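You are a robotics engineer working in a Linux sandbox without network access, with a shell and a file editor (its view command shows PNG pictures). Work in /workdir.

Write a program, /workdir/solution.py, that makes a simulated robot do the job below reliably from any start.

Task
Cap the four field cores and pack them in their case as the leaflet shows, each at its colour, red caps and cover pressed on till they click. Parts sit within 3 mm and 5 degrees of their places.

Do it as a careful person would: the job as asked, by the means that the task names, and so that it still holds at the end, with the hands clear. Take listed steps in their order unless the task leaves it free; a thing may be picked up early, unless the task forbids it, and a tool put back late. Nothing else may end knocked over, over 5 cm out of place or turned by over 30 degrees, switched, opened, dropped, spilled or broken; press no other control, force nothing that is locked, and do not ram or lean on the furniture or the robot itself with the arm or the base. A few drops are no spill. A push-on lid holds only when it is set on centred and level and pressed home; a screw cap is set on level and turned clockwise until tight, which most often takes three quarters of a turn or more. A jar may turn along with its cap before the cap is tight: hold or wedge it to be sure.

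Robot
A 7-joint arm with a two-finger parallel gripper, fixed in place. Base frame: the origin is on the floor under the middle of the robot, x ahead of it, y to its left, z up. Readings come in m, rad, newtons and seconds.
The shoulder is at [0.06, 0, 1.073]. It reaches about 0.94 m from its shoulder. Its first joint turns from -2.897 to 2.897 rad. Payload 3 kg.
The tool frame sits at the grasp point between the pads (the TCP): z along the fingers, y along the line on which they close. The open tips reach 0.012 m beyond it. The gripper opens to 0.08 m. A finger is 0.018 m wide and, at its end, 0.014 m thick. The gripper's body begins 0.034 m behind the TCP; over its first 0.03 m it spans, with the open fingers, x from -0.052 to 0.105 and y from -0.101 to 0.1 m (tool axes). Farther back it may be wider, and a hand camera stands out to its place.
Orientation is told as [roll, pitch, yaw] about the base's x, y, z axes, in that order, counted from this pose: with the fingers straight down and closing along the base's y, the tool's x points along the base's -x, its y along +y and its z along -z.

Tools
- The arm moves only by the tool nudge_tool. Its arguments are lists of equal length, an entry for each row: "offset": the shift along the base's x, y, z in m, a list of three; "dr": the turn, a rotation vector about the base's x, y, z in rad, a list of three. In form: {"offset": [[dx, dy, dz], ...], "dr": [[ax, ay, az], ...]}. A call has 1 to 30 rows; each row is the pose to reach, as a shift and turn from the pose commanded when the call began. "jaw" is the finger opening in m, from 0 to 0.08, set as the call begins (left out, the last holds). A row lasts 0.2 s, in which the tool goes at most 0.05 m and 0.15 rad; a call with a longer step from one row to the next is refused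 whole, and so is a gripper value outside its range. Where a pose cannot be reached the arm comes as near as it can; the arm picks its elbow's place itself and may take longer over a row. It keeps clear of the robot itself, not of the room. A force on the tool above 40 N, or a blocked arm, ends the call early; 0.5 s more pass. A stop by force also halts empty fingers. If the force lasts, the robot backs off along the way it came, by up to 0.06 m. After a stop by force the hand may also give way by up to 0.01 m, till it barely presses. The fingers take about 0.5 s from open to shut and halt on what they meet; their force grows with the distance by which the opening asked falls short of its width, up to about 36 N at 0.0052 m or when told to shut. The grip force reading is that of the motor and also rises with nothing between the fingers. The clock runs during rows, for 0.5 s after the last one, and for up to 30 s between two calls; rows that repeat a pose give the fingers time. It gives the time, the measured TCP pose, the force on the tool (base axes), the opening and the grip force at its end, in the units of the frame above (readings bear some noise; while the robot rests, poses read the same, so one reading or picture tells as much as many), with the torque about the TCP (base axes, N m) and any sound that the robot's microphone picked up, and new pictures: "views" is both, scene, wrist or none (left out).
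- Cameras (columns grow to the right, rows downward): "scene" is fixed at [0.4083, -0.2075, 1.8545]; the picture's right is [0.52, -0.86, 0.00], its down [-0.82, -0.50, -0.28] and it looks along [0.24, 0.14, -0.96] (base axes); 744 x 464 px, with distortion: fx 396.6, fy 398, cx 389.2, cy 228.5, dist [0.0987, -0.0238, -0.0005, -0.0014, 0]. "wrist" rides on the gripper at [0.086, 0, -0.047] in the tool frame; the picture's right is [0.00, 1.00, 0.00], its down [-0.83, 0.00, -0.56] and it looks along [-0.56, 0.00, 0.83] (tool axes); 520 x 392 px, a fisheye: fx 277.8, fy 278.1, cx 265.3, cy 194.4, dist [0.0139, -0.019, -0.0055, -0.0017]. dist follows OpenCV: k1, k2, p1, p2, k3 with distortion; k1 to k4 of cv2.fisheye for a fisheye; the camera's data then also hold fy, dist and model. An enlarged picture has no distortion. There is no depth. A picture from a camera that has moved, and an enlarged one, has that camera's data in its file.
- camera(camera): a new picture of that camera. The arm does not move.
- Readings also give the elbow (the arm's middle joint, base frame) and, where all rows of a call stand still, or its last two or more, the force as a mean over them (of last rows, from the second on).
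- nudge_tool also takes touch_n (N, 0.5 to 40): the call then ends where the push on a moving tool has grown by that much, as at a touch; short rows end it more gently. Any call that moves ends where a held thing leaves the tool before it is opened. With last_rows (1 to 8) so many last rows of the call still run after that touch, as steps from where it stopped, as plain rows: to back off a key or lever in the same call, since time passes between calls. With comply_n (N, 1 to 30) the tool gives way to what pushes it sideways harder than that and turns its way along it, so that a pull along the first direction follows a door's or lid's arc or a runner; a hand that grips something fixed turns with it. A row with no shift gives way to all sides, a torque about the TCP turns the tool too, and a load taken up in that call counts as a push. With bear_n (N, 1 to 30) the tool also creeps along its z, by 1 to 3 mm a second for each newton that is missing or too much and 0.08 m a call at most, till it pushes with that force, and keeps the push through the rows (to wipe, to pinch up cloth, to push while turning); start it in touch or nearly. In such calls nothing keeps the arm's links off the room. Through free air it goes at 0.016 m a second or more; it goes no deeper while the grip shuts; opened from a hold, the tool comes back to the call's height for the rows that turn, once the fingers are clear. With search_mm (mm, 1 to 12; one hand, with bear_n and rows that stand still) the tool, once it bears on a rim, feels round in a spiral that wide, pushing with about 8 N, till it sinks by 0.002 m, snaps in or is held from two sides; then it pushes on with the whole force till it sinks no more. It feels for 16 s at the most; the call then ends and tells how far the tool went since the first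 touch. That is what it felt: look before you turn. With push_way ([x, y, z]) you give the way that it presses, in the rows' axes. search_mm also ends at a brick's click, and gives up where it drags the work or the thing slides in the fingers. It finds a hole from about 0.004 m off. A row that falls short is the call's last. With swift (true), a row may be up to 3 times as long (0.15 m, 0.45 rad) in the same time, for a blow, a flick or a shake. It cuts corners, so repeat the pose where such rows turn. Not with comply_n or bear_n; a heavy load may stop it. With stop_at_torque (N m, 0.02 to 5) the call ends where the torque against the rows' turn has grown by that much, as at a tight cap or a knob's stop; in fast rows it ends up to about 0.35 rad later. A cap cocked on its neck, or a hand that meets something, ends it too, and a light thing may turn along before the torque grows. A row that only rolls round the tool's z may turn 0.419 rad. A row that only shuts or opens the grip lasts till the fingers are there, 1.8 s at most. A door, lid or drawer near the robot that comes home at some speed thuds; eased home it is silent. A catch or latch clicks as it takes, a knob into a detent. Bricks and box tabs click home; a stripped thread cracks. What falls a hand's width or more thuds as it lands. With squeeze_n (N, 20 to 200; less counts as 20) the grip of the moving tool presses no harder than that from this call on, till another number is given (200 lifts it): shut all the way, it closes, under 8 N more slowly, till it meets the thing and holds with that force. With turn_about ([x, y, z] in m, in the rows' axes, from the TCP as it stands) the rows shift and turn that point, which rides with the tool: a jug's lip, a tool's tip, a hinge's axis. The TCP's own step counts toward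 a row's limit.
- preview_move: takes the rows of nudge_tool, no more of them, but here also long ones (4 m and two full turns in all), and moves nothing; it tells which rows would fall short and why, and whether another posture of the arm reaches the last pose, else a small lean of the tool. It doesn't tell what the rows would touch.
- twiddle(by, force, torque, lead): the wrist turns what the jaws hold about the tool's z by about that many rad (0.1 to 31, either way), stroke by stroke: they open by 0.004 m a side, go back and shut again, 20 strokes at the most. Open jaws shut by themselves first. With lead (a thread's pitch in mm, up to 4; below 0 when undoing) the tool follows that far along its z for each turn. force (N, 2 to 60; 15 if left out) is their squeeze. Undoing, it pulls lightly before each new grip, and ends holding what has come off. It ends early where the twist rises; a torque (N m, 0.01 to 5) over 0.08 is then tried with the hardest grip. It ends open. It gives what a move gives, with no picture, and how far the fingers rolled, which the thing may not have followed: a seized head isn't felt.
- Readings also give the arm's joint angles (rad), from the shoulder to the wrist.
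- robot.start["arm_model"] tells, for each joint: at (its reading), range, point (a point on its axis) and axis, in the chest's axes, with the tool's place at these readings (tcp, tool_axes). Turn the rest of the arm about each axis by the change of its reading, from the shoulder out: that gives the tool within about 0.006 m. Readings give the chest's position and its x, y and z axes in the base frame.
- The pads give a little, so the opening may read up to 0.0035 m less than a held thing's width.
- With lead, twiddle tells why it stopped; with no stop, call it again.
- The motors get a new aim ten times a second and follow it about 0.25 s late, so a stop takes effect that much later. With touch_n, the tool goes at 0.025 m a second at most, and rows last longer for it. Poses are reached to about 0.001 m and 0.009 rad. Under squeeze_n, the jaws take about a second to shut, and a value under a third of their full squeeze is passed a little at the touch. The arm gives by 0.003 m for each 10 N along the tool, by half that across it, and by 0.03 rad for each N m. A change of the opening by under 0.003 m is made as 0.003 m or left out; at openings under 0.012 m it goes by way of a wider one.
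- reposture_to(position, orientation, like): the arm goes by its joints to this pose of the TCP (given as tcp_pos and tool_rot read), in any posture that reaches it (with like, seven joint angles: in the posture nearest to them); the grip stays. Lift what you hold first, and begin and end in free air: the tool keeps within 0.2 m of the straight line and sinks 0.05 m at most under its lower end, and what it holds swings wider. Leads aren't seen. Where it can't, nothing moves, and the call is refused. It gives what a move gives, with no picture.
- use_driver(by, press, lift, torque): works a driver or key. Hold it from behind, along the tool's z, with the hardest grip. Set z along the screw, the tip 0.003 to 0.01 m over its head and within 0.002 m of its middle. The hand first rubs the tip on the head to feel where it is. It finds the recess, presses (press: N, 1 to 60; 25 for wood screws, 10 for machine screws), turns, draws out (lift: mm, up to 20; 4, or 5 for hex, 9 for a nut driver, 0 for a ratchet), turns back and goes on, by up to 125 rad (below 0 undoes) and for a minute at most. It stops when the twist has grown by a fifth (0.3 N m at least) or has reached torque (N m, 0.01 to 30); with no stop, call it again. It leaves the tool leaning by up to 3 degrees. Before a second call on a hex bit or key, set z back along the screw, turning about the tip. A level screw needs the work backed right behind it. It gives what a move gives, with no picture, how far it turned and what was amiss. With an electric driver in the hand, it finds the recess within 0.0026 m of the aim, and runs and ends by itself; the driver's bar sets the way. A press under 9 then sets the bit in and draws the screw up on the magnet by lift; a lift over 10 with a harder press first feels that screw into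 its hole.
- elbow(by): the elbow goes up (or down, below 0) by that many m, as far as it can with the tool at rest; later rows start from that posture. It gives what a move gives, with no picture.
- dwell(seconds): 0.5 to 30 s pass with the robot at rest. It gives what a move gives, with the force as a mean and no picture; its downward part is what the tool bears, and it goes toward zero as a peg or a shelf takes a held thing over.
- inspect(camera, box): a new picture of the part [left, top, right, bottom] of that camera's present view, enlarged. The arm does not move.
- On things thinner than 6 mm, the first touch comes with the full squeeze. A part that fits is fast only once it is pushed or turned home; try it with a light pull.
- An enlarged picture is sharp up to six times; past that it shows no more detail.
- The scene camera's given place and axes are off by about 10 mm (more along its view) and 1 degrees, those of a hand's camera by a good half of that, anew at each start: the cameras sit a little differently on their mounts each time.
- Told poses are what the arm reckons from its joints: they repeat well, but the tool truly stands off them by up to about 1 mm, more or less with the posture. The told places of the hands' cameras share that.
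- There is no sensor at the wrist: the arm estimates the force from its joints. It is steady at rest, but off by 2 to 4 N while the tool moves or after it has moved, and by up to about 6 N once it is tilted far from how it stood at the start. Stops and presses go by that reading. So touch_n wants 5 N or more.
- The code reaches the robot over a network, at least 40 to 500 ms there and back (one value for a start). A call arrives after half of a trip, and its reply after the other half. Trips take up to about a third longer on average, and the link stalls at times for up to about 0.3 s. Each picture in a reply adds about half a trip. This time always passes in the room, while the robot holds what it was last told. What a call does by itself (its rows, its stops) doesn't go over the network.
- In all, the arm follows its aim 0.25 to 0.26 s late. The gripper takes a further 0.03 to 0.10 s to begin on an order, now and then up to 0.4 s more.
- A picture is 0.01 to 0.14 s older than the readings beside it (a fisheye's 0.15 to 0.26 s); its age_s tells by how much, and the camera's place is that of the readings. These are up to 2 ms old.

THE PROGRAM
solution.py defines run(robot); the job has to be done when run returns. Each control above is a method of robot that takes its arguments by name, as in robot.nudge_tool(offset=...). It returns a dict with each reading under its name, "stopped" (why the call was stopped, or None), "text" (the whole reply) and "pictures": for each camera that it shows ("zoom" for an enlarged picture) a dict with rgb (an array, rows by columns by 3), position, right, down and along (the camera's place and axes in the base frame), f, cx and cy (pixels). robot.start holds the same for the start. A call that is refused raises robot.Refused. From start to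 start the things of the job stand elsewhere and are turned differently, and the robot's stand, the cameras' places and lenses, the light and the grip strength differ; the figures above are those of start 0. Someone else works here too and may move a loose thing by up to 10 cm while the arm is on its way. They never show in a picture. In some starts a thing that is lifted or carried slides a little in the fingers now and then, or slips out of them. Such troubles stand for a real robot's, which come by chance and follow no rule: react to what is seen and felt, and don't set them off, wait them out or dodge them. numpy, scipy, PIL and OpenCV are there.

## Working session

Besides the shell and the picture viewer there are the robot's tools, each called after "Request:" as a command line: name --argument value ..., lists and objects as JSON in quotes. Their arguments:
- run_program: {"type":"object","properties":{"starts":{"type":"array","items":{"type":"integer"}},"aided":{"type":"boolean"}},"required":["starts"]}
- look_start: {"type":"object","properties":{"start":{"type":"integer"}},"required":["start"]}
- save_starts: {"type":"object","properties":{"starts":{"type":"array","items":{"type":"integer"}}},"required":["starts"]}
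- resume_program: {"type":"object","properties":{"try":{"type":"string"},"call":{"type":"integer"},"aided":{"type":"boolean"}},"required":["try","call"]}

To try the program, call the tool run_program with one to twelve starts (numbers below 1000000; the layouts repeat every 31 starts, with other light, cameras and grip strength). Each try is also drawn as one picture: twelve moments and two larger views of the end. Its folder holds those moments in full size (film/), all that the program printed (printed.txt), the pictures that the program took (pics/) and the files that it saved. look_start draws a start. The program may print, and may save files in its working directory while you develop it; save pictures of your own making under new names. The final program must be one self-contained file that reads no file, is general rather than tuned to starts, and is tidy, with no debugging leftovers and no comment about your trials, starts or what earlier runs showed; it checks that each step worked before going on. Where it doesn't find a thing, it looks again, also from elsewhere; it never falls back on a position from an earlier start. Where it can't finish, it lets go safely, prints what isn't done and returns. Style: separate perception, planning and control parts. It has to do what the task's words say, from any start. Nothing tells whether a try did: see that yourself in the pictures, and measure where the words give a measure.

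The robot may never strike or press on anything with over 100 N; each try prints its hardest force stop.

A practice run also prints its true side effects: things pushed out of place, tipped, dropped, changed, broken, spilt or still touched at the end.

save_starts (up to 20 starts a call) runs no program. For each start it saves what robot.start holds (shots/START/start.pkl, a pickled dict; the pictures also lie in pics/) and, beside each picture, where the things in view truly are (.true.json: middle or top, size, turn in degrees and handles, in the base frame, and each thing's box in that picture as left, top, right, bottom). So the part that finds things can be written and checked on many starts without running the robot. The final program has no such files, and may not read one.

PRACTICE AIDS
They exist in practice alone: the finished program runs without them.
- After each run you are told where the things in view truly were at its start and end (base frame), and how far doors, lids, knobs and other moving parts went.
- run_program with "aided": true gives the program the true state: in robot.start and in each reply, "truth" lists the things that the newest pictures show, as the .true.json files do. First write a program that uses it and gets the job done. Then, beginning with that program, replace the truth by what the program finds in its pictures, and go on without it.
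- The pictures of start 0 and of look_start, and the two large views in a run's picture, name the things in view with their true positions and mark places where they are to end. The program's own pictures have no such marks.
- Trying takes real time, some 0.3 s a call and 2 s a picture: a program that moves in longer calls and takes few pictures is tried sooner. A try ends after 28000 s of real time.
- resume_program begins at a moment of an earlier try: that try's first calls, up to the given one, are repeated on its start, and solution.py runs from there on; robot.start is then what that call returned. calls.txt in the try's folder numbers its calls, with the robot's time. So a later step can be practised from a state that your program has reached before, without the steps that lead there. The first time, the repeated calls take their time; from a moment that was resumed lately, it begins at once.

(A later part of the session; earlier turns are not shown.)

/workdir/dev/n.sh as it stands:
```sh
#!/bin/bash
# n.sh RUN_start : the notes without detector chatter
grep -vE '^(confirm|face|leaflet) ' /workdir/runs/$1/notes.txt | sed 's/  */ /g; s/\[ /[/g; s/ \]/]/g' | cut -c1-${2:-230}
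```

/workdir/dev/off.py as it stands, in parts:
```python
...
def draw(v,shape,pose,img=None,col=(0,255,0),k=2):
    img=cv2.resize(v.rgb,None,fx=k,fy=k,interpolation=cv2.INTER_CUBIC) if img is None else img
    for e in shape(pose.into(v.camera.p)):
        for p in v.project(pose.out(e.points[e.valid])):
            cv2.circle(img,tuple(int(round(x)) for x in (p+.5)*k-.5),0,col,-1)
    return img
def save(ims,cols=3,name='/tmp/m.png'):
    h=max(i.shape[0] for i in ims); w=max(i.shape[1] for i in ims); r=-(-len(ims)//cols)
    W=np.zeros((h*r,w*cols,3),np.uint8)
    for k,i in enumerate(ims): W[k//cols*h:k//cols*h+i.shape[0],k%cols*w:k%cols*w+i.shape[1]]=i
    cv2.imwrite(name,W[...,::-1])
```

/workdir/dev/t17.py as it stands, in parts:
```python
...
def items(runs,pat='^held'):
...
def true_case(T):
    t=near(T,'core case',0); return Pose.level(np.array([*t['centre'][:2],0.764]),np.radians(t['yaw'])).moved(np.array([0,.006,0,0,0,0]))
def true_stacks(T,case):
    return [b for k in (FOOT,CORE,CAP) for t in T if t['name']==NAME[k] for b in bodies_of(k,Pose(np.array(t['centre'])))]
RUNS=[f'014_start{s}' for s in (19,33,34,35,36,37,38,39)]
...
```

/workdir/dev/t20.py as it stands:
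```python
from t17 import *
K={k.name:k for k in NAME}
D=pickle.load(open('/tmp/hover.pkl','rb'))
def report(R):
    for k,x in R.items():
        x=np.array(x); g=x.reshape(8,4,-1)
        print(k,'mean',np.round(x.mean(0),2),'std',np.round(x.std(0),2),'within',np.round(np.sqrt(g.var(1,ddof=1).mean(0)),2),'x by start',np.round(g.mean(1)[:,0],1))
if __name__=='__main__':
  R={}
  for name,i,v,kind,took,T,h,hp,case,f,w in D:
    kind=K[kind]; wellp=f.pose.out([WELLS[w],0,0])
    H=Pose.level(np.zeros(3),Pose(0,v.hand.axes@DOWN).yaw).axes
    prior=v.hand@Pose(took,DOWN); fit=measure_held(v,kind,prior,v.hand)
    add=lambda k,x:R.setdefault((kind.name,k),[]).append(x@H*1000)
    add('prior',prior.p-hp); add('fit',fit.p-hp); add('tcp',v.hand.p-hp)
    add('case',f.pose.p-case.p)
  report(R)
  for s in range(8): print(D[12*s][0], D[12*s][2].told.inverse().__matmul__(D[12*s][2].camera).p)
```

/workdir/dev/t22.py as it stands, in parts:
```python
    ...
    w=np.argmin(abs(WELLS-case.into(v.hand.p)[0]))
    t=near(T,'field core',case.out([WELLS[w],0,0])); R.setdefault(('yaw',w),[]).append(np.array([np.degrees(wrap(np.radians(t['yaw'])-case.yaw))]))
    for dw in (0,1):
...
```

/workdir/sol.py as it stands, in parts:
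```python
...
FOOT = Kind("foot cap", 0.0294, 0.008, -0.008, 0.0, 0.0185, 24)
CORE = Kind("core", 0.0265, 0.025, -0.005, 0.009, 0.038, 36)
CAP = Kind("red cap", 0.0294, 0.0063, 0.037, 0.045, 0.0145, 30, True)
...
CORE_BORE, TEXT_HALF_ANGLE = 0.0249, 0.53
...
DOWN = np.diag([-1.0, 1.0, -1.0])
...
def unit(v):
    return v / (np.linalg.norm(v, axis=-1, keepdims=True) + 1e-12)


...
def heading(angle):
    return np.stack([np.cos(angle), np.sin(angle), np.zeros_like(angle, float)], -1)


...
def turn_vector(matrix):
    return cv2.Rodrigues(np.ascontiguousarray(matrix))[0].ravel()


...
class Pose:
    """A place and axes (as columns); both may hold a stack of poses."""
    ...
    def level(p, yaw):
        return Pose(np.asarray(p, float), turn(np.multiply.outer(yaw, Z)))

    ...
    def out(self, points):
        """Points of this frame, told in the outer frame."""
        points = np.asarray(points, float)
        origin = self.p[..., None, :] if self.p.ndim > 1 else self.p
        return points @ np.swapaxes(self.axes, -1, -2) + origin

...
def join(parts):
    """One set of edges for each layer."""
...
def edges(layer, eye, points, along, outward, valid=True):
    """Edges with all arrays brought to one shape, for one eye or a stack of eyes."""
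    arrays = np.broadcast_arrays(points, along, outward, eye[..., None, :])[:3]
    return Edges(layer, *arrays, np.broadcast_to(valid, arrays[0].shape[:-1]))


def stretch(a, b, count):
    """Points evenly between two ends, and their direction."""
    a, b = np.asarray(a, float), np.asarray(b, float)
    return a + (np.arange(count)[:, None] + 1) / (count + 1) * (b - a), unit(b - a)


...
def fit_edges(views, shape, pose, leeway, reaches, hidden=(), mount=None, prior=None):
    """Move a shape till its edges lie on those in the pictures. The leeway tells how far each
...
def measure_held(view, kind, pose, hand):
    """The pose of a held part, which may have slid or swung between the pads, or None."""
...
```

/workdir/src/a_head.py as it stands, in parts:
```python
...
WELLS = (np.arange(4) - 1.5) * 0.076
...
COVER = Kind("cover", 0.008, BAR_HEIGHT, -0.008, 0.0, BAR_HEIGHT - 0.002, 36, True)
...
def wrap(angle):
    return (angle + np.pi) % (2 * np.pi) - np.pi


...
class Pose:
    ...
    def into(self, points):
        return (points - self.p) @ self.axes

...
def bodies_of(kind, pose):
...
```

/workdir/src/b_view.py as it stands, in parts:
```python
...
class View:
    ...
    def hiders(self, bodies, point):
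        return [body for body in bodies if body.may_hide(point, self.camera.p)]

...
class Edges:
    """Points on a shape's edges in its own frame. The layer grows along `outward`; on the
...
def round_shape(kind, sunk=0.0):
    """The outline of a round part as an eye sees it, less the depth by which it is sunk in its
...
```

View /tmp/m.png

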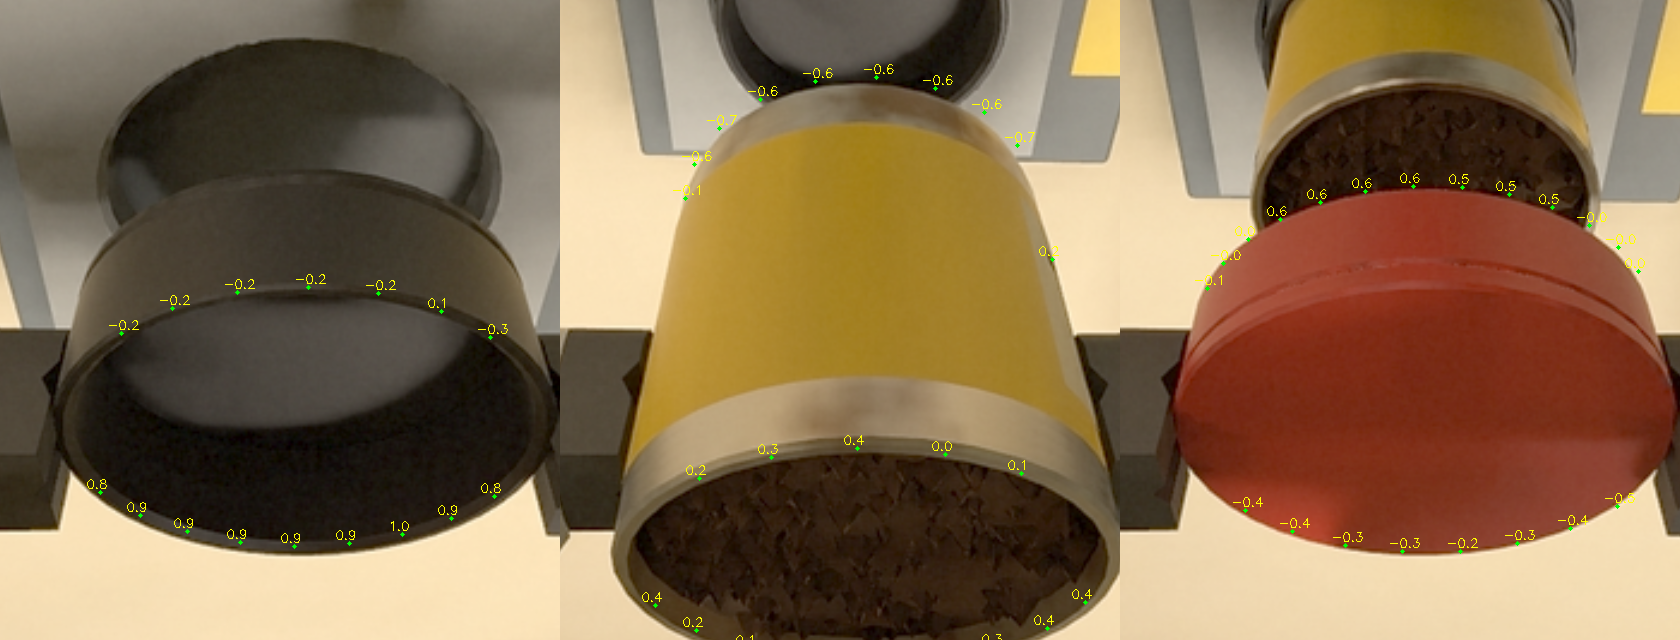

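```bash
cd /workdir/dev; cat > t24.py <<'E'
from t20 import *
import sol
def rs(kind,rt,rb,bore=CORE_BORE,zb=0):
    layer = {FOOT: "light", CAP: "unred", CORE: "colour"}[kind]
    steps = np.linspace(-1, 1, 42)[1:-1]
    def shape(eye):
        bearing = np.arctan2(eye[..., 1:2], eye[..., :1]); away = np.hypot(eye[..., :1], eye[..., 1:2])
        graze = np.arccos(np.minimum(kind.radius / (away + 1e-9), 1)); parts = []
        for end, height,r in ((1, kind.half,rt), (-1, zb- kind.half,rb)):
            face_seen = end * (eye[..., 2:] - height) > 0
            ring = heading(np.where(face_seen, bearing + np.pi + steps * (np.pi - graze), bearing + steps * graze))
            outward = np.where(face_seen[..., None], ring, unit(ring + end * Z))
            parts.append(edges(layer, eye, r * ring + height * Z, np.cross(Z, ring), outward, face_seen | (graze > 0.5)))
            side = heading(bearing + end * graze)
            heights, _ = stretch((- kind.half) * Z, kind.half * Z, int(kind.half / 0.002))
            parts.append(edges(layer, eye, kind.radius * side + heights, Z, side, graze > 0.5))
        if kind is CORE:
            ring = heading(np.linspace(0, 2 * np.pi, 100, endpoint=False))
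            parts[0].valid = np.zeros_like(parts[0].valid)
            parts.append(edges("blue", eye, bore * ring + kind.half * Z, np.cross(Z, ring), ring, eye[..., 2:] > kind.half + 0.1 * away))
        return join(parts)
    return shape
def rim(rn,rf,z):
  def f(eye):
    ring = heading(np.linspace(0, 2 * np.pi, 120, endpoint=False))
    near = (ring * (eye[..., None, :] - FOOT.radius * ring)).sum(-1) > 0
    return [edges("light", eye, np.where(near, rn, rf)[..., None] * ring + z * Z, np.cross(Z, ring), ring)]
  return f
def ev(K0,shape,tag,tl=0.1,zl=0.01):
    A=[]
    for name,i,v,kind,took,T,h,hp,case,f,w in D:
        if K[kind] is not K0: continue
        H=Pose.level(np.zeros(3),Pose(0,v.hand.axes@DOWN).yaw).axes
        prior=v.hand@Pose(took,DOWN)
        m=fit_edges([v],shape,prior,(0.01,0.001,zl,0.01,tl,0),(0.003,0.002,0.0015,0.001))
        d=K0.half*Z
        A.append(np.r_[(m.pose.out(-d)-(hp-d)-(f.pose.p-case.p))@H*1000,turn_vector(prior.axes.T@m.pose.axes)[:2]*1000,m.support,(m.pose.p-prior.p)[2]*1000])
    A=np.array(A); print(K0.name,tag,'mean',np.round(A.mean(0),2),'std',np.round(A.std(0),2))
if __name__=='__main__':
  for rb,bore in ((.0265,.0249),(.0258,.0249),(.0258,.0251),(.0255,.0251),(.0255,.0249)): ev(CORE,rs(CORE,.0265,rb,bore),(rb,bore))
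  for rt,rb,zb in ((.0294,.0294,0),(.0294,.0294,-.0005),(.0298,.0294,0),(.0294,.0298,0),(.029,.0294,0),(.0294,.0294,-.001)): ev(CAP,rs(CAP,rt,rb,zb=zb),(rt,rb,zb))
  for a in ((.0276,.0294,.0076),(.0276,.0298,.0076),(.0276,.0294,.0085),(.0279,.0298,.0085),(.0276,.0297,.0085)): ev(FOOT,rim(*a),a)
E
python3 t24.py
```

```text
core (0.0265, 0.0249) mean [  1.07   0.12  -0.08   4.   -17.44   0.85   0.12] std [0.48 0.55 0.4  5.95 9.73 0.05 0.49]
core (0.0258, 0.0249) mean [ -0.03   0.1    0.26   3.2  -12.09   0.89   0.46] std [0.45 0.55 0.38 5.75 9.16 0.05 0.52]
core (0.0258, 0.0251) mean [-0.05  0.12  0.2   3.09 -8.57  0.91  0.4 ] std [0.47 0.55 0.36 5.38 8.54 0.05 0.49]
core (0.0255, 0.0251) mean [-0.54  0.11  0.36  1.85 -6.2   0.92  0.56] std [0.47 0.54 0.37 4.75 8.32 0.05 0.49]
core (0.0255, 0.0249) mean [-0.52  0.13  0.42  3.58 -9.39  0.91  0.63] std [0.44 0.54 0.38 4.48 8.04 0.05 0.53]
red cap (0.0294, 0.0294, 0) mean [  0.53  -0.08  -0.96   0.94 -19.17   0.94  -0.44] std [0.51 0.37 0.48 3.23 6.07 0.07 0.31]
red cap (0.0294, 0.0294, -0.0005) mean [  0.84  -0.09  -0.98   1.23 -13.91   0.96  -0.46] std [0.53 0.37 0.46 3.12 4.86 0.04 0.29]
red cap (0.0298, 0.0294, 0) mean [  0.87  -0.09  -1.32   1.1  -20.36   0.96  -0.81] std [0.54 0.38 0.44 2.86 4.6  0.04 0.3 ]
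red cap (0.0294, 0.0298, 0) mean [  1.33  -0.13  -1.33   1.87 -21.2    0.92  -0.81] std [0.53 0.39 0.49 2.77 6.78 0.06 0.36]
red cap (0.029, 0.0294, 0) mean [  0.4   -0.11  -0.73   1.06 -20.63   0.93  -0.21] std [0.46 0.39 0.47 2.99 7.5  0.08 0.33]
red cap (0.0294, 0.0294, -0.001) mean [ 1.21 -0.1  -1.03  1.33 -8.74  0.96 -0.51] std [0.51 0.38 0.44 3.05 4.84 0.03 0.29]
foot cap (0.0276, 0.0294, 0.0076) mean [ -0.11  -0.03   0.37   2.22 -11.03   0.9    1.33] std [0.79 0.49 0.45 5.37 3.64 0.05 0.35]
foot cap (0.0276, 0.0298, 0.0076) mean [  0.6   -0.04  -0.15   2.5  -12.86   0.9    0.81] std [0.65 0.5  0.39 5.48 4.1  0.05 0.35]
foot cap (0.0276, 0.0294, 0.0085) mean [  0.04  -0.07  -0.57   3.24 -10.46   0.9    0.38] std [0.7  0.52 0.39 4.09 3.48 0.05 0.32]
foot cap (0.0279, 0.0298, 0.0085) mean [  1.14  -0.06  -1.21   3.18 -10.82   0.9   -0.26] std [0.62 0.49 0.39 4.51 3.33 0.06 0.36]
foot cap (0.0276, 0.0297, 0.0085) mean [  0.56  -0.07  -0.95   3.49 -11.82   0.91  -0.  ] std [0.58 0.5  0.35 4.38 4.06 0.05 0.33]
```

```bash
cd /workdir/dev; cat > t25.py <<'E'
from t24 import *
import t24
def ev2(K0,shape,tag,zl):
    A=[]
    for name,i,v,kind,took,T,h,hp,case,f,w in D:
        if K[kind] is not K0: continue
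        H=Pose.level(np.zeros(3),Pose(0,v.hand.axes@DOWN).yaw).axes
        prior=v.hand@Pose(took,DOWN)
        m=fit_edges([v],shape,prior,(0.01,0.001,zl,0,0,0),(0.003,0.002,0.0015,0.001))
        A.append(np.r_[(m.pose.p-hp-(f.pose.p-case.p))@H*1000,m.support,(m.pose.p-prior.p)@H*1000])
    A=np.array(A); print(K0.name,tag,zl,'mean',np.round(A.mean(0),2),'std',np.round(A.std(0),2))
for zl in (0.01,0):
  for rb,bore in ((.0258,.0251),(.0255,.0251),(.0258,.0249)): ev2(CORE,rs(CORE,.0265,rb,bore),(rb,bore),zl)
  for rt,rb,zb in ((.0294,.0294,0),(.0294,.0294,-.0005),(.0294,.0294,-.001),(.0298,.0294,0)): ev2(CAP,rs(CAP,rt,rb,zb=zb),(rt,rb,zb),zl)
  for a in ((.0276,.0294,.0076),(.0276,.0298,.0076),(.0276,.0294,.0085),(.0279,.0298,.0085),(.0276,.0297,.0085)): ev2(FOOT,rim(*a),a,zl)
E
python3 t25.py
```

```text
core (0.0258, 0.0251) 0.01 mean [-0.12  0.09  0.2   0.92 -0.02  0.36  0.4 ] std [0.33 0.53 0.27 0.05 0.76 0.46 0.47]
core (0.0255, 0.0251) 0.01 mean [-0.63  0.1   0.42  0.93 -0.53  0.37  0.62] std [0.32 0.53 0.31 0.05 0.74 0.45 0.51]
core (0.0258, 0.0249) 0.01 mean [-0.06  0.1   0.14  0.87  0.04  0.37  0.34] std [0.38 0.53 0.27 0.06 0.83 0.48 0.5 ]
red cap (0.0294, 0.0294, 0) 0.01 mean [-0.67 -0.22 -0.12  0.81 -0.71  0.17  0.4 ] std [0.67 0.41 0.46 0.09 0.78 0.55 0.32]
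red cap (0.0294, 0.0294, -0.0005) 0.01 mean [-0.07 -0.21 -0.37  0.87 -0.11  0.18  0.15] std [0.51 0.38 0.49 0.08 0.7  0.54 0.27]
red cap (0.0294, 0.0294, -0.001) 0.01 mean [ 0.68 -0.11 -0.67  0.93  0.65  0.28 -0.16] std [0.47 0.4  0.46 0.05 0.67 0.54 0.27]
red cap (0.0298, 0.0294, 0) 0.01 mean [-0.45 -0.22 -0.4   0.82 -0.49  0.17  0.11] std [0.61 0.42 0.48 0.09 0.75 0.54 0.31]
foot cap (0.0276, 0.0294, 0.0076) 0.01 mean [-1.41 -0.07  1.1   0.9  -2.24  0.19  2.05] std [1.25 0.45 0.6  0.04 1.35 0.45 0.54]
foot cap (0.0276, 0.0298, 0.0076) 0.01 mean [-1.05 -0.12  0.77  0.89 -1.87  0.14  1.73] std [1.16 0.44 0.57 0.06 1.22 0.46 0.49]
foot cap (0.0276, 0.0294, 0.0085) 0.01 mean [-0.98 -0.04  0.03  0.87 -1.81  0.22  0.99] std [1.21 0.52 0.53 0.1  1.18 0.47 0.55]
foot cap (0.0279, 0.0298, 0.0085) 0.01 mean [-0.29 -0.05 -0.44  0.89 -1.11  0.21  0.52] std [1.2  0.49 0.53 0.07 1.17 0.47 0.49]
foot cap (0.0276, 0.0297, 0.0085) 0.01 mean [-0.93 -0.07 -0.13  0.89 -1.75  0.18  0.83] std [1.18 0.51 0.52 0.06 1.22 0.48 0.52]
core (0.0258, 0.0251) 0 mean [ 0.47  0.09 -0.2   0.87  0.57  0.36 -0.  ] std [0.9  0.51 0.48 0.07 0.94 0.5  0.  ]
core (0.0255, 0.0251) 0 mean [ 0.37  0.1  -0.2   0.86  0.47  0.37  0.  ] std [0.94 0.54 0.48 0.08 1.   0.54 0.  ]
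core (0.0258, 0.0249) 0 mean [ 0.39  0.1  -0.2   0.85  0.48  0.37 -0.  ] std [0.82 0.51 0.48 0.08 0.92 0.47 0.  ]
red cap (0.0294, 0.0294, 0) 0 mean [-0.05 -0.16 -0.52  0.84 -0.09  0.23  0.  ] std [0.65 0.37 0.47 0.1  0.69 0.54 0.  ]
red cap (0.0294, 0.0294, -0.0005) 0 mean [ 0.16 -0.16 -0.52  0.89  0.12  0.23  0.  ] std [0.58 0.4  0.47 0.06 0.64 0.53 0.  ]
red cap (0.0294, 0.0294, -0.001) 0 mean [ 0.49 -0.15 -0.52  0.92  0.45  0.24  0.  ] std [0.58 0.4  0.47 0.06 0.64 0.52 0.  ]
red cap (0.0298, 0.0294, 0) 0 mean [-0.31 -0.23 -0.52  0.84 -0.35  0.15  0.  ] std [0.57 0.41 0.47 0.08 0.64 0.54 0.  ]
foot cap (0.0276, 0.0294, 0.0076) 0 mean [ 2.12 -0.34 -0.96  0.8   1.3  -0.08 -0.  ] std [1.05 0.45 0.45 0.16 1.27 0.6  0.01]
foot cap (0.0276, 0.0298, 0.0076) 0 mean [ 2.27 -0.17 -0.95  0.81  1.44  0.09 -0.  ] std [1.04 0.61 0.45 0.17 1.21 0.61 0.01]
foot cap (0.0276, 0.0294, 0.0085) 0 mean [ 1.09  0.01 -0.95  0.8   0.27  0.27 -0.  ] std [0.83 0.48 0.45 0.15 0.82 0.47 0.  ]
foot cap (0.0279, 0.0298, 0.0085) 0 mean [ 0.76 -0.02 -0.95  0.87 -0.06  0.24  0.  ] std [0.91 0.52 0.45 0.1  0.83 0.5  0.  ]
foot cap (0.0276, 0.0297, 0.0085) 0 mean [ 0.77  0.01 -0.95  0.83 -0.05  0.27  0.  ] std [0.93 0.5  0.45 0.14 0.84 0.52 0.  ]
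```

```bash
cd /workdir/dev; cat > t26.py <<'E'
from t24 import *
g=heading(np.linspace(0,2*np.pi,160,endpoint=False))
def ring(r,z,layer='blue'): return lambda eye:[edges(layer,eye,r*g+z*Z,np.cross(Z,g),g)]
def band(z,extra=()):
    def f(eye):
        near=(g*unit((eye-CORE.radius*g)*(X+Y))).sum(-1)>0.15
        return [edges('colour',eye,CORE.radius*g+z*Z,np.cross(Z,g),Z,near)]
    return f
def both(*s): return lambda eye:[e for x in s for e in x(eye)]
def sides(eye):
    bearing=np.arctan2(eye[1],eye[0]); graze=np.arccos(CORE.radius/np.hypot(*eye[:2])); hs,_=stretch(-0.008*Z,0.025*Z,14)
    return [edges('colour',eye,CORE.radius*heading(bearing+e*graze)+hs,Z,heading(bearing+e*graze)) for e in (1,-1)]
V={'ring':ring(.0251,.025),'ring light':ring(.0251,.025,'light')}
for z in (0.017,0.018,0.019): V[f'band{z}']=band(z)
V['band+sides']=both(band(0.018),sides)
for tag,shape in V.items():
    A=[]
    for name,i,v,kind,took,T,h,hp,case,f,w in D:
        if K[kind] is not CAP: continue
        H=Pose.level(np.zeros(3),Pose(0,v.hand.axes@DOWN).yaw).axes
        place=Pose(f.pose.out([WELLS[w],0,0.02])); b=np.array(near(T,'field core',place.p)['centre'])
        others=[x for x in true_stacks(T,case) if np.linalg.norm((x.pose.p-place.p)[:2])>0.03]
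        m=fit_edges([v],shape,place,(.002,.002,0,0,0,0),(0.003,0.002,0.0015,0.001),v.hiders(others,place.p)+bodies_of(CAP,v.hand@Pose(took,DOWN)))
        A.append(np.r_[(((m.pose.p-f.pose.p)-(b-case.p))@H)[:2]*1000,m.support,m.count])
    A=np.array(A); print(tag,np.round(A.mean(0),2),np.round(A.std(0),2)); print('   ',np.round(A[:,0],1))
E
python3 t26.py
```

```text
ring [-0.53 -0.24  0.88 78.62] [0.72 0.61 0.1  6.02]
    [-0.6  0.4  0.2  0.1  0.5 -0.2 -0.2 -1.1 -0.1  0.2  0.2  0.6 -1.2 -1.3 -1.5 -1.3 -0.   0.7 -0.2  0.1 -0.3 -1.1 -0.4 -0.5 -1.4 -1.6 -1.8 -0.6 -0.8 -1.5 -1.4 -0.6]
ring light [-0.5  -0.27  0.89 78.59] [0.72 0.56 0.1  6.12]
    [ 0.3  0.3  0.1  0.1  0.5 -0.2 -0.2 -1.  -0.1  0.1  0.2  0.6 -1.2 -1.3 -1.6 -1.4 -0.   0.7 -0.3  0.1 -0.3 -1.2 -0.5 -0.5 -1.4 -1.5 -1.8 -0.6 -0.8 -1.4 -1.3 -0.6]
band0.017 [ 0.72 -0.03  0.96 57.22] [0.36 0.38 0.03 0.99]
    [ 1.2  1.2  1.   0.9  1.1  0.4  0.4  0.6  0.5  0.6  0.7  1.1  0.8  0.5  0.4  0.3  0.7  1.3  0.3  0.7  1.2  0.4  1.   0.7  0.4  0.2 -0.1  1.2  1.1  0.5  0.6  1.2]
band0.018 [ 0.4   0.07  0.94 57.12] [1.19 0.67 0.09 0.96]
    [ 0.5  0.5  4.5  0.2  0.5 -0.2 -0.2  0.  -0.1  3.7  0.1  0.5  0.  -0.2 -0.4 -0.4  0.   3.5 -0.3  0.1  0.5 -0.3  0.3  0.1 -0.3 -0.5 -0.7  0.6  0.3 -0.2 -0.1  0.5]
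band0.019 [ 0.78  0.65  0.81 57.16] [1.81 1.38 0.23 0.97]
    [-0.2 -0.2  3.8 -0.4 -0.1  1.6  1.9  3.8 -0.6  3.1 -0.4 -0.   1.8  1.1 -1.2  4.8 -0.6  3.6 -1.   3.6 -0.2  0.9 -0.3 -0.6 -0.9  3.8 -1.4  1.5 -0.4 -0.9 -0.8 -0.2]
band+sides [ 0.21  0.01  0.87 85.06] [1.08 0.44 0.05 1.  ]
    [ 0.4  0.4  4.5  0.1  0.4 -0.3 -0.3 -0.  -0.3  3.7  0.1  0.5 -0.1 -0.3 -0.5 -0.6 -0.1  0.6 -0.5 -0.1  0.3 -0.3  0.3 -0.  -0.4 -0.6 -0.9  0.6  0.2 -0.4 -0.2  0.4]
```

```bash
cd /workdir/dev; cat > t27.py <<'E'
from t17 import *
ims=[]
for name,i,v,kind,took,T in items(RUNS,'^held cover'):
    case=true_case(T); caps=[Pose(np.array(t['centre'])) for t in T if t['name']=='top cap']
    g=heading(np.linspace(0,2*np.pi,60,endpoint=False))
    def caps_shape(eye):
        out=[]
        for c in caps:
            p=case.into(c.p); p[2]=CAP.seat+CAP.half
            out+=[Edges(e.layer,e.points+p,e.along,e.outward,e.valid) for e in round_shape(CAP)(eye-p)]
        return join(out)
    held=measure_held(v,COVER,v.hand@Pose(took,DOWN),v.hand); hb=[b for b in bodies_of(COVER,held) if not b.clear]
    f=fit_edges([v],case_shape,case,(0.004,0.004,0.001,0,0,0.02),(0.005,0.003,0.002,0.001),true_stacks(T,case)+hb)
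    m=fit_edges([v],caps_shape,case,(0.004,0.004,0.0005,0,0,0.02),(0.005,0.003,0.002,0.001),hb)
    tc=near(T,'case cover',0); H=Pose.level(np.zeros(3),Pose(0,v.hand.axes@DOWN).yaw).axes
    o=lambda f:np.round(np.r_[(f.pose.p-case.p)@H*1000,1000*wrap(f.pose.yaw-case.yaw),f.support,f.count],2)
    print(name,o(f),o(m),'held',np.round((held.p-tc['handles'][0])@H*1000,1),np.round(turn_vector((v.hand.axes@DOWN).T@held.axes)*1000,0),tc['tilt'])
    ims.append(draw(v,caps_shape,m.pose,k=1))
save(ims[:6],3)
E
python3 t27.py
```

```text
014_start19 [  0.56   0.12   0.15  -0.02   0.44 108.  ] [ -0.65   0.3   -0.07 -10.71   0.44  59.  ] held [ 0.3  0.1 -1.7] [-1. -3.  0.] 0
014_start33 [  1.76   0.22   0.61  -1.38   0.5  104.  ] [ 1.28 -0.33 -0.15 -3.66  0.53 60.  ] held [0.7 0.1 0.1] [ 3. 11. -1.] 0
014_start34 [ 0.    0.9  -0.09  0.37  0.43 67.  ] [ 1.09  0.83 -0.42 18.24  0.78 69.  ] held [ 1.4  1.3 -1.7] [ 2. -2.  1.] 0
014_start35 [  1.41   0.47   0.04   5.15   0.61 118.  ] [-0.27  0.48 -0.6  -8.69  0.58 99.  ] held [-0.1 -0.5 -1.1] [  3. -18.  -3.] 0
014_start35 [  1.28   0.44   0.33   5.14   0.45 108.  ] [-0.28  0.37 -0.77 -7.9   0.55 97.  ] held [ 0.1 -0.3 -0.9] [  1. -18.  -3.] 1
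014_start36 [  3.    -0.14   0.6    2.29   0.5  105.  ] [ 1.26 -0.72  0.03  1.51  0.42 62.  ] held [ 0.8 -0.5  0.8] [  3. -13.   8.] 0
014_start37 [ 0.72  1.15  0.69 -1.31  0.63 87.  ] [ 0.42  1.4  -0.43 -5.99  0.92 53.  ] held [-0.2  0.7  0.2] [ -1. -16.  -3.] 0
014_start37 [ 0.16  1.18  0.83 -1.31  0.44 93.  ] [ 0.15  1.32 -0.79 -6.3   0.65 77.  ] held [-0.8  0.9 -0.2] [ -1. -16.  -4.] 1
014_start38 [  1.03   1.38   0.29  -0.7    0.67 124.  ] [-0.31  0.81 -0.04 -3.77  0.26 74.  ] held [ 0.1  0.8 -0.4] [ 1.  4. -1.] 0
014_start38 [ 0.98  1.21  0.27 -1.34  0.5  96.  ] [ 0.86  0.16 -0.09 -2.42  0.15 97.  ] held [ 0.7  0.3 -0.9] [2. 5. 1.] 0
014_start39 [  0.57  -0.02  -0.74   1.7    0.45 111.  ] [ -1.13   0.61  -0.07  -3.2    0.18 109.  ] held [ 0.1  0.4 -2.1] [ -2. -19.  -3.] 0
```

View /tmp/m.png

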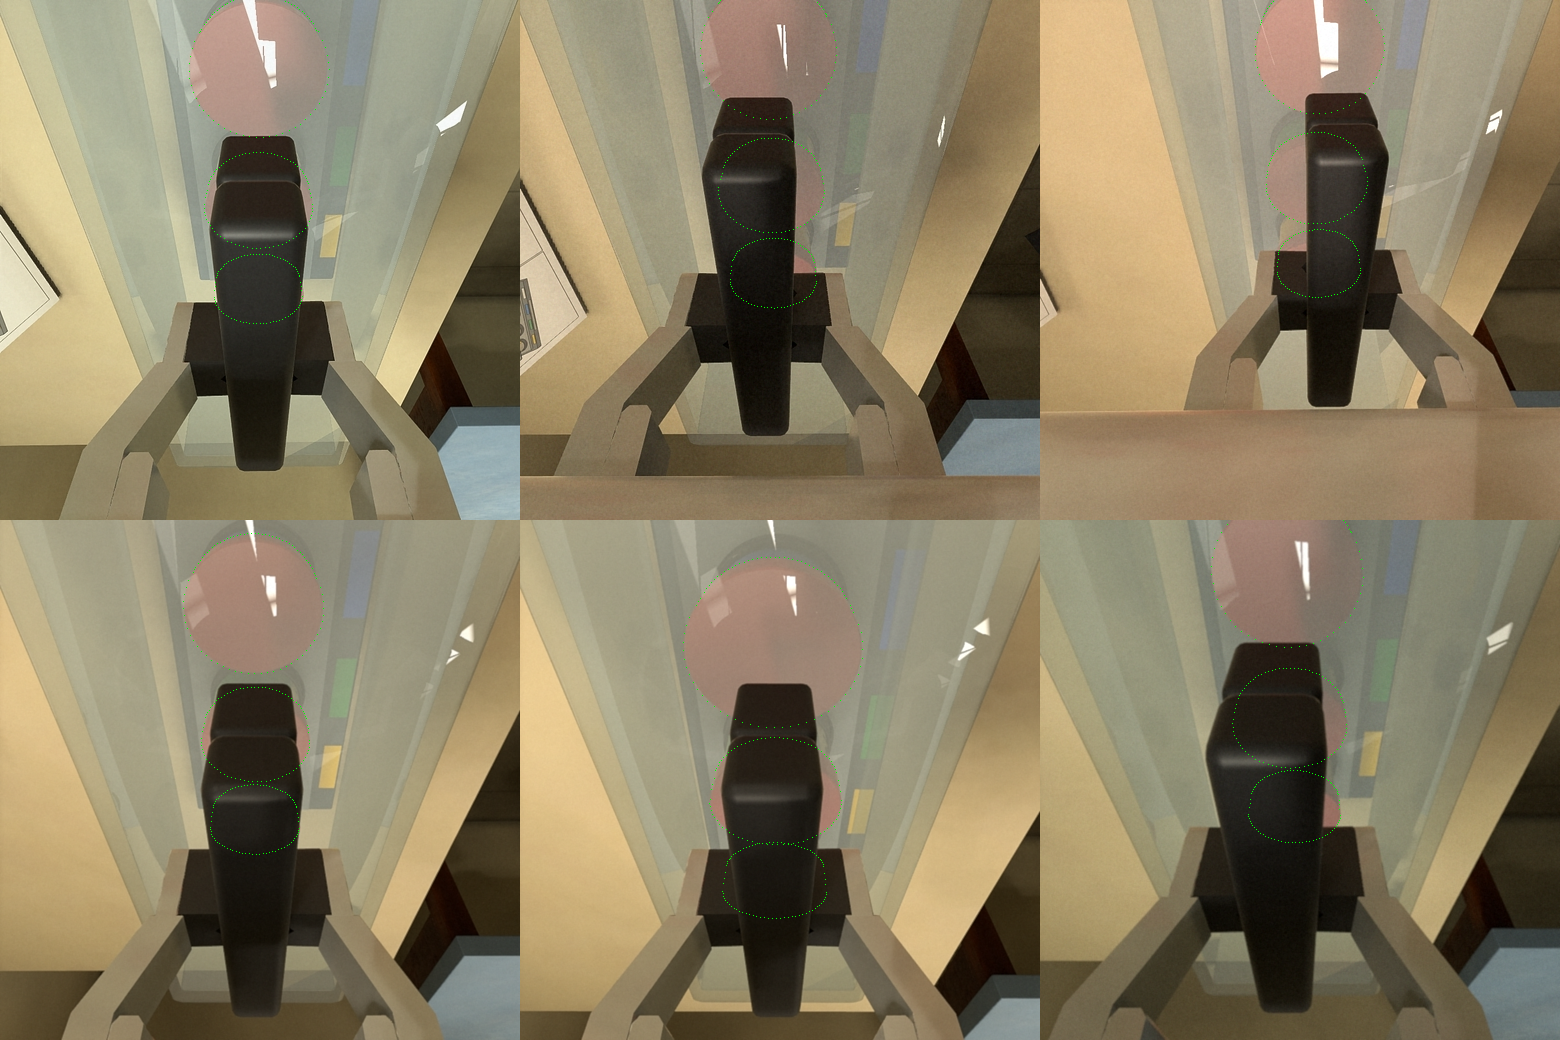

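```bash
cd /workdir; dev/n.sh 014_start35 260 | grep -B6 -A4 "stopped" | grep -vE "^(grasp|route|best)" | grep -B5 -A3 -E "above 40|blocked|limit|force on the tool (was|rose|went|is)" | head -30; echo; dev/n.sh 014_start35 330 | grep "stopped" | cut -c1-330; echo; dev/n.sh 014_start36 200 | grep -B12 -A8 "met something"
```

```text
#286 t650 11 {'touch_n': 12} -> [0.4351 0.4945 0.8183] [-0.01 0.012 2.299] w 0.0576 F [1. 1. 7.] 
touch [0.0002 0. 0.0022 0.0059 0.0027 -0.0037] [0.8 1. 6.9]
#287 t653 8 {'bear_n': 24} -> [0.4359 0.4959 0.8171] [-0.01 0.017 2.3] w 0.0576 F [-1. -1. 22.] 
press [0.4359 0.4959 0.8171 -0.006 -0.0188 2.3001] [-2.62 -2.93 21.77] 0
#288 t654 2 {} -> [0.4355 0.4954 0.8169] [-0.011 0.021 2.3] w 0.0576 F [0. 2. 9.] 
#289 t657 8 {'bear_n': 30} -> [0.4353 0.4959 0.81] [-0.007 0.023 2.3] w 0.0576 F [-0. 0. 2.] snap stopped in row 8: the force on the tool passed its limit at 40 N (the readings are from after the stop); the commanded pose is now the measured one
press [0.4353 0.4959 0.81 -0.0125 -0.0205 2.3001] [-2.89 -2.51 25.43] 1
#290 t658 2 {} -> [0.4352 0.4966 0.8179] [-0.009 0.021 2.3] w 0.0576 F [-1. 0. -3.] 
#291 t660 4 {'jaw': 0.0668} -> [0.4354 0.4967 0.8187] [-0.009 0.021 2.3] w 0.0667 F [-1. 0. 0.] 

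#108 t251 15 {'touch_n': 12} -> [0.5931 0.3334 0.8086] [-0.012 0.03 2.339] w 0.0532 F [-1. -1. -1.] stopped in row 11: the force on the tool changed by as much as was asked; the commanded pose now lies on the row's line, as far along as the tool got
#270 t619 9 {'touch_n': 5} -> [0.8043 0.1825 0.7557] [0.003 0.246 -3.051] w 0.0579 F [-1. 0. 1.] stopped in row 9: the force on the tool changed by as much as was asked; the commanded pose now lies on the row's line, as far along as the tool got
#289 t657 8 {'bear_n': 30} -> [0.4353 0.4959 0.81] [-0.007 0.023 2.3] w 0.0576 F [-0. 0. 2.] snap stopped in row 8: the force on the tool passed its limit at 40 N (the readings are from after the stop); the commanded pose is now the measured one
#353 t814 9 {'touch_n': 5} -> [0.3969 0.6575 0.8243] [-0.004 0.009 0.081] w 0.0158 F [-1. 1. -3.] stopped in row 9: the force on the tool changed by as much as was asked; the commanded pose now lies on the row's line, as far along as the tool got

grasp cover [0.455 0.6052 0.8253 -0. -0. 2.45] 0.02 False
route 0.02 0.9103 2
#74 t168 4 {} -> [0.378 0.4786 0.9102] [0.005 0.01 2.356] w 0.0798 F [-2. -1. -1.] 
#75 t170 6 {} -> [0.4551 0.6056 0.91] [0.005 0.007 2.445] w 0.0798 F [-1. -2. -1.] 
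#76 camera pic 22 
case [0.0008 0.0005 0.0005] 0.0006 0.6753 154
grasp cover [0.4553 0.6053 0.8253 -0. -0. 2.4454] 0.02 False
#77 t172 3 {'jaw': 0.038} -> [0.4556 0.6051 0.857] [-0.002 0.004 2.449] w 0.0549 F [-0. -2. 1.] 
#78 inspect pic 23 
loose cover [-0.002 0.002 0.] 0.5532 141
#79 t175 10 {'touch_n': 7} -> [0.4549 0.6064 0.8469] [-0.003 0.002 2.449] w 0.0367 F [-0. -2. 1.] stopped in row 6: the force on the tool changed by as much as was asked; the commanded pose now lies o
#80 t176 5 {'jaw': 0.08} -> [0.4545 0.6062 0.9065] [-0.002 0.004 2.449] w 0.0801 F [-2. -0. 0.] 
SETBACK the fingers met something over a cover
grasp foot cap [0.3209 0.7742 0.7605 0.0934 -0.0797 4.6251] -0.0001 False
grasp foot cap [0.3251 0.7819 0.7574 0.1932 -0.0518 1.309] 0.02 False
grasp cover [0.4533 0.6074 0.8253 -0. -0. 2.4538] 0.02 False
route 0.02 0.9103 2
#81 t184 2 {} -> [0.4544 0.6063 0.9101] [-0.002 0.004 2.449] w 0.0801 F [0. -1. 0.] 
#82 camera pic 24 
case [0.0009 0.0005 0.0005] 0.0001 0.6883 154
SETBACK a cover is not where it was
```

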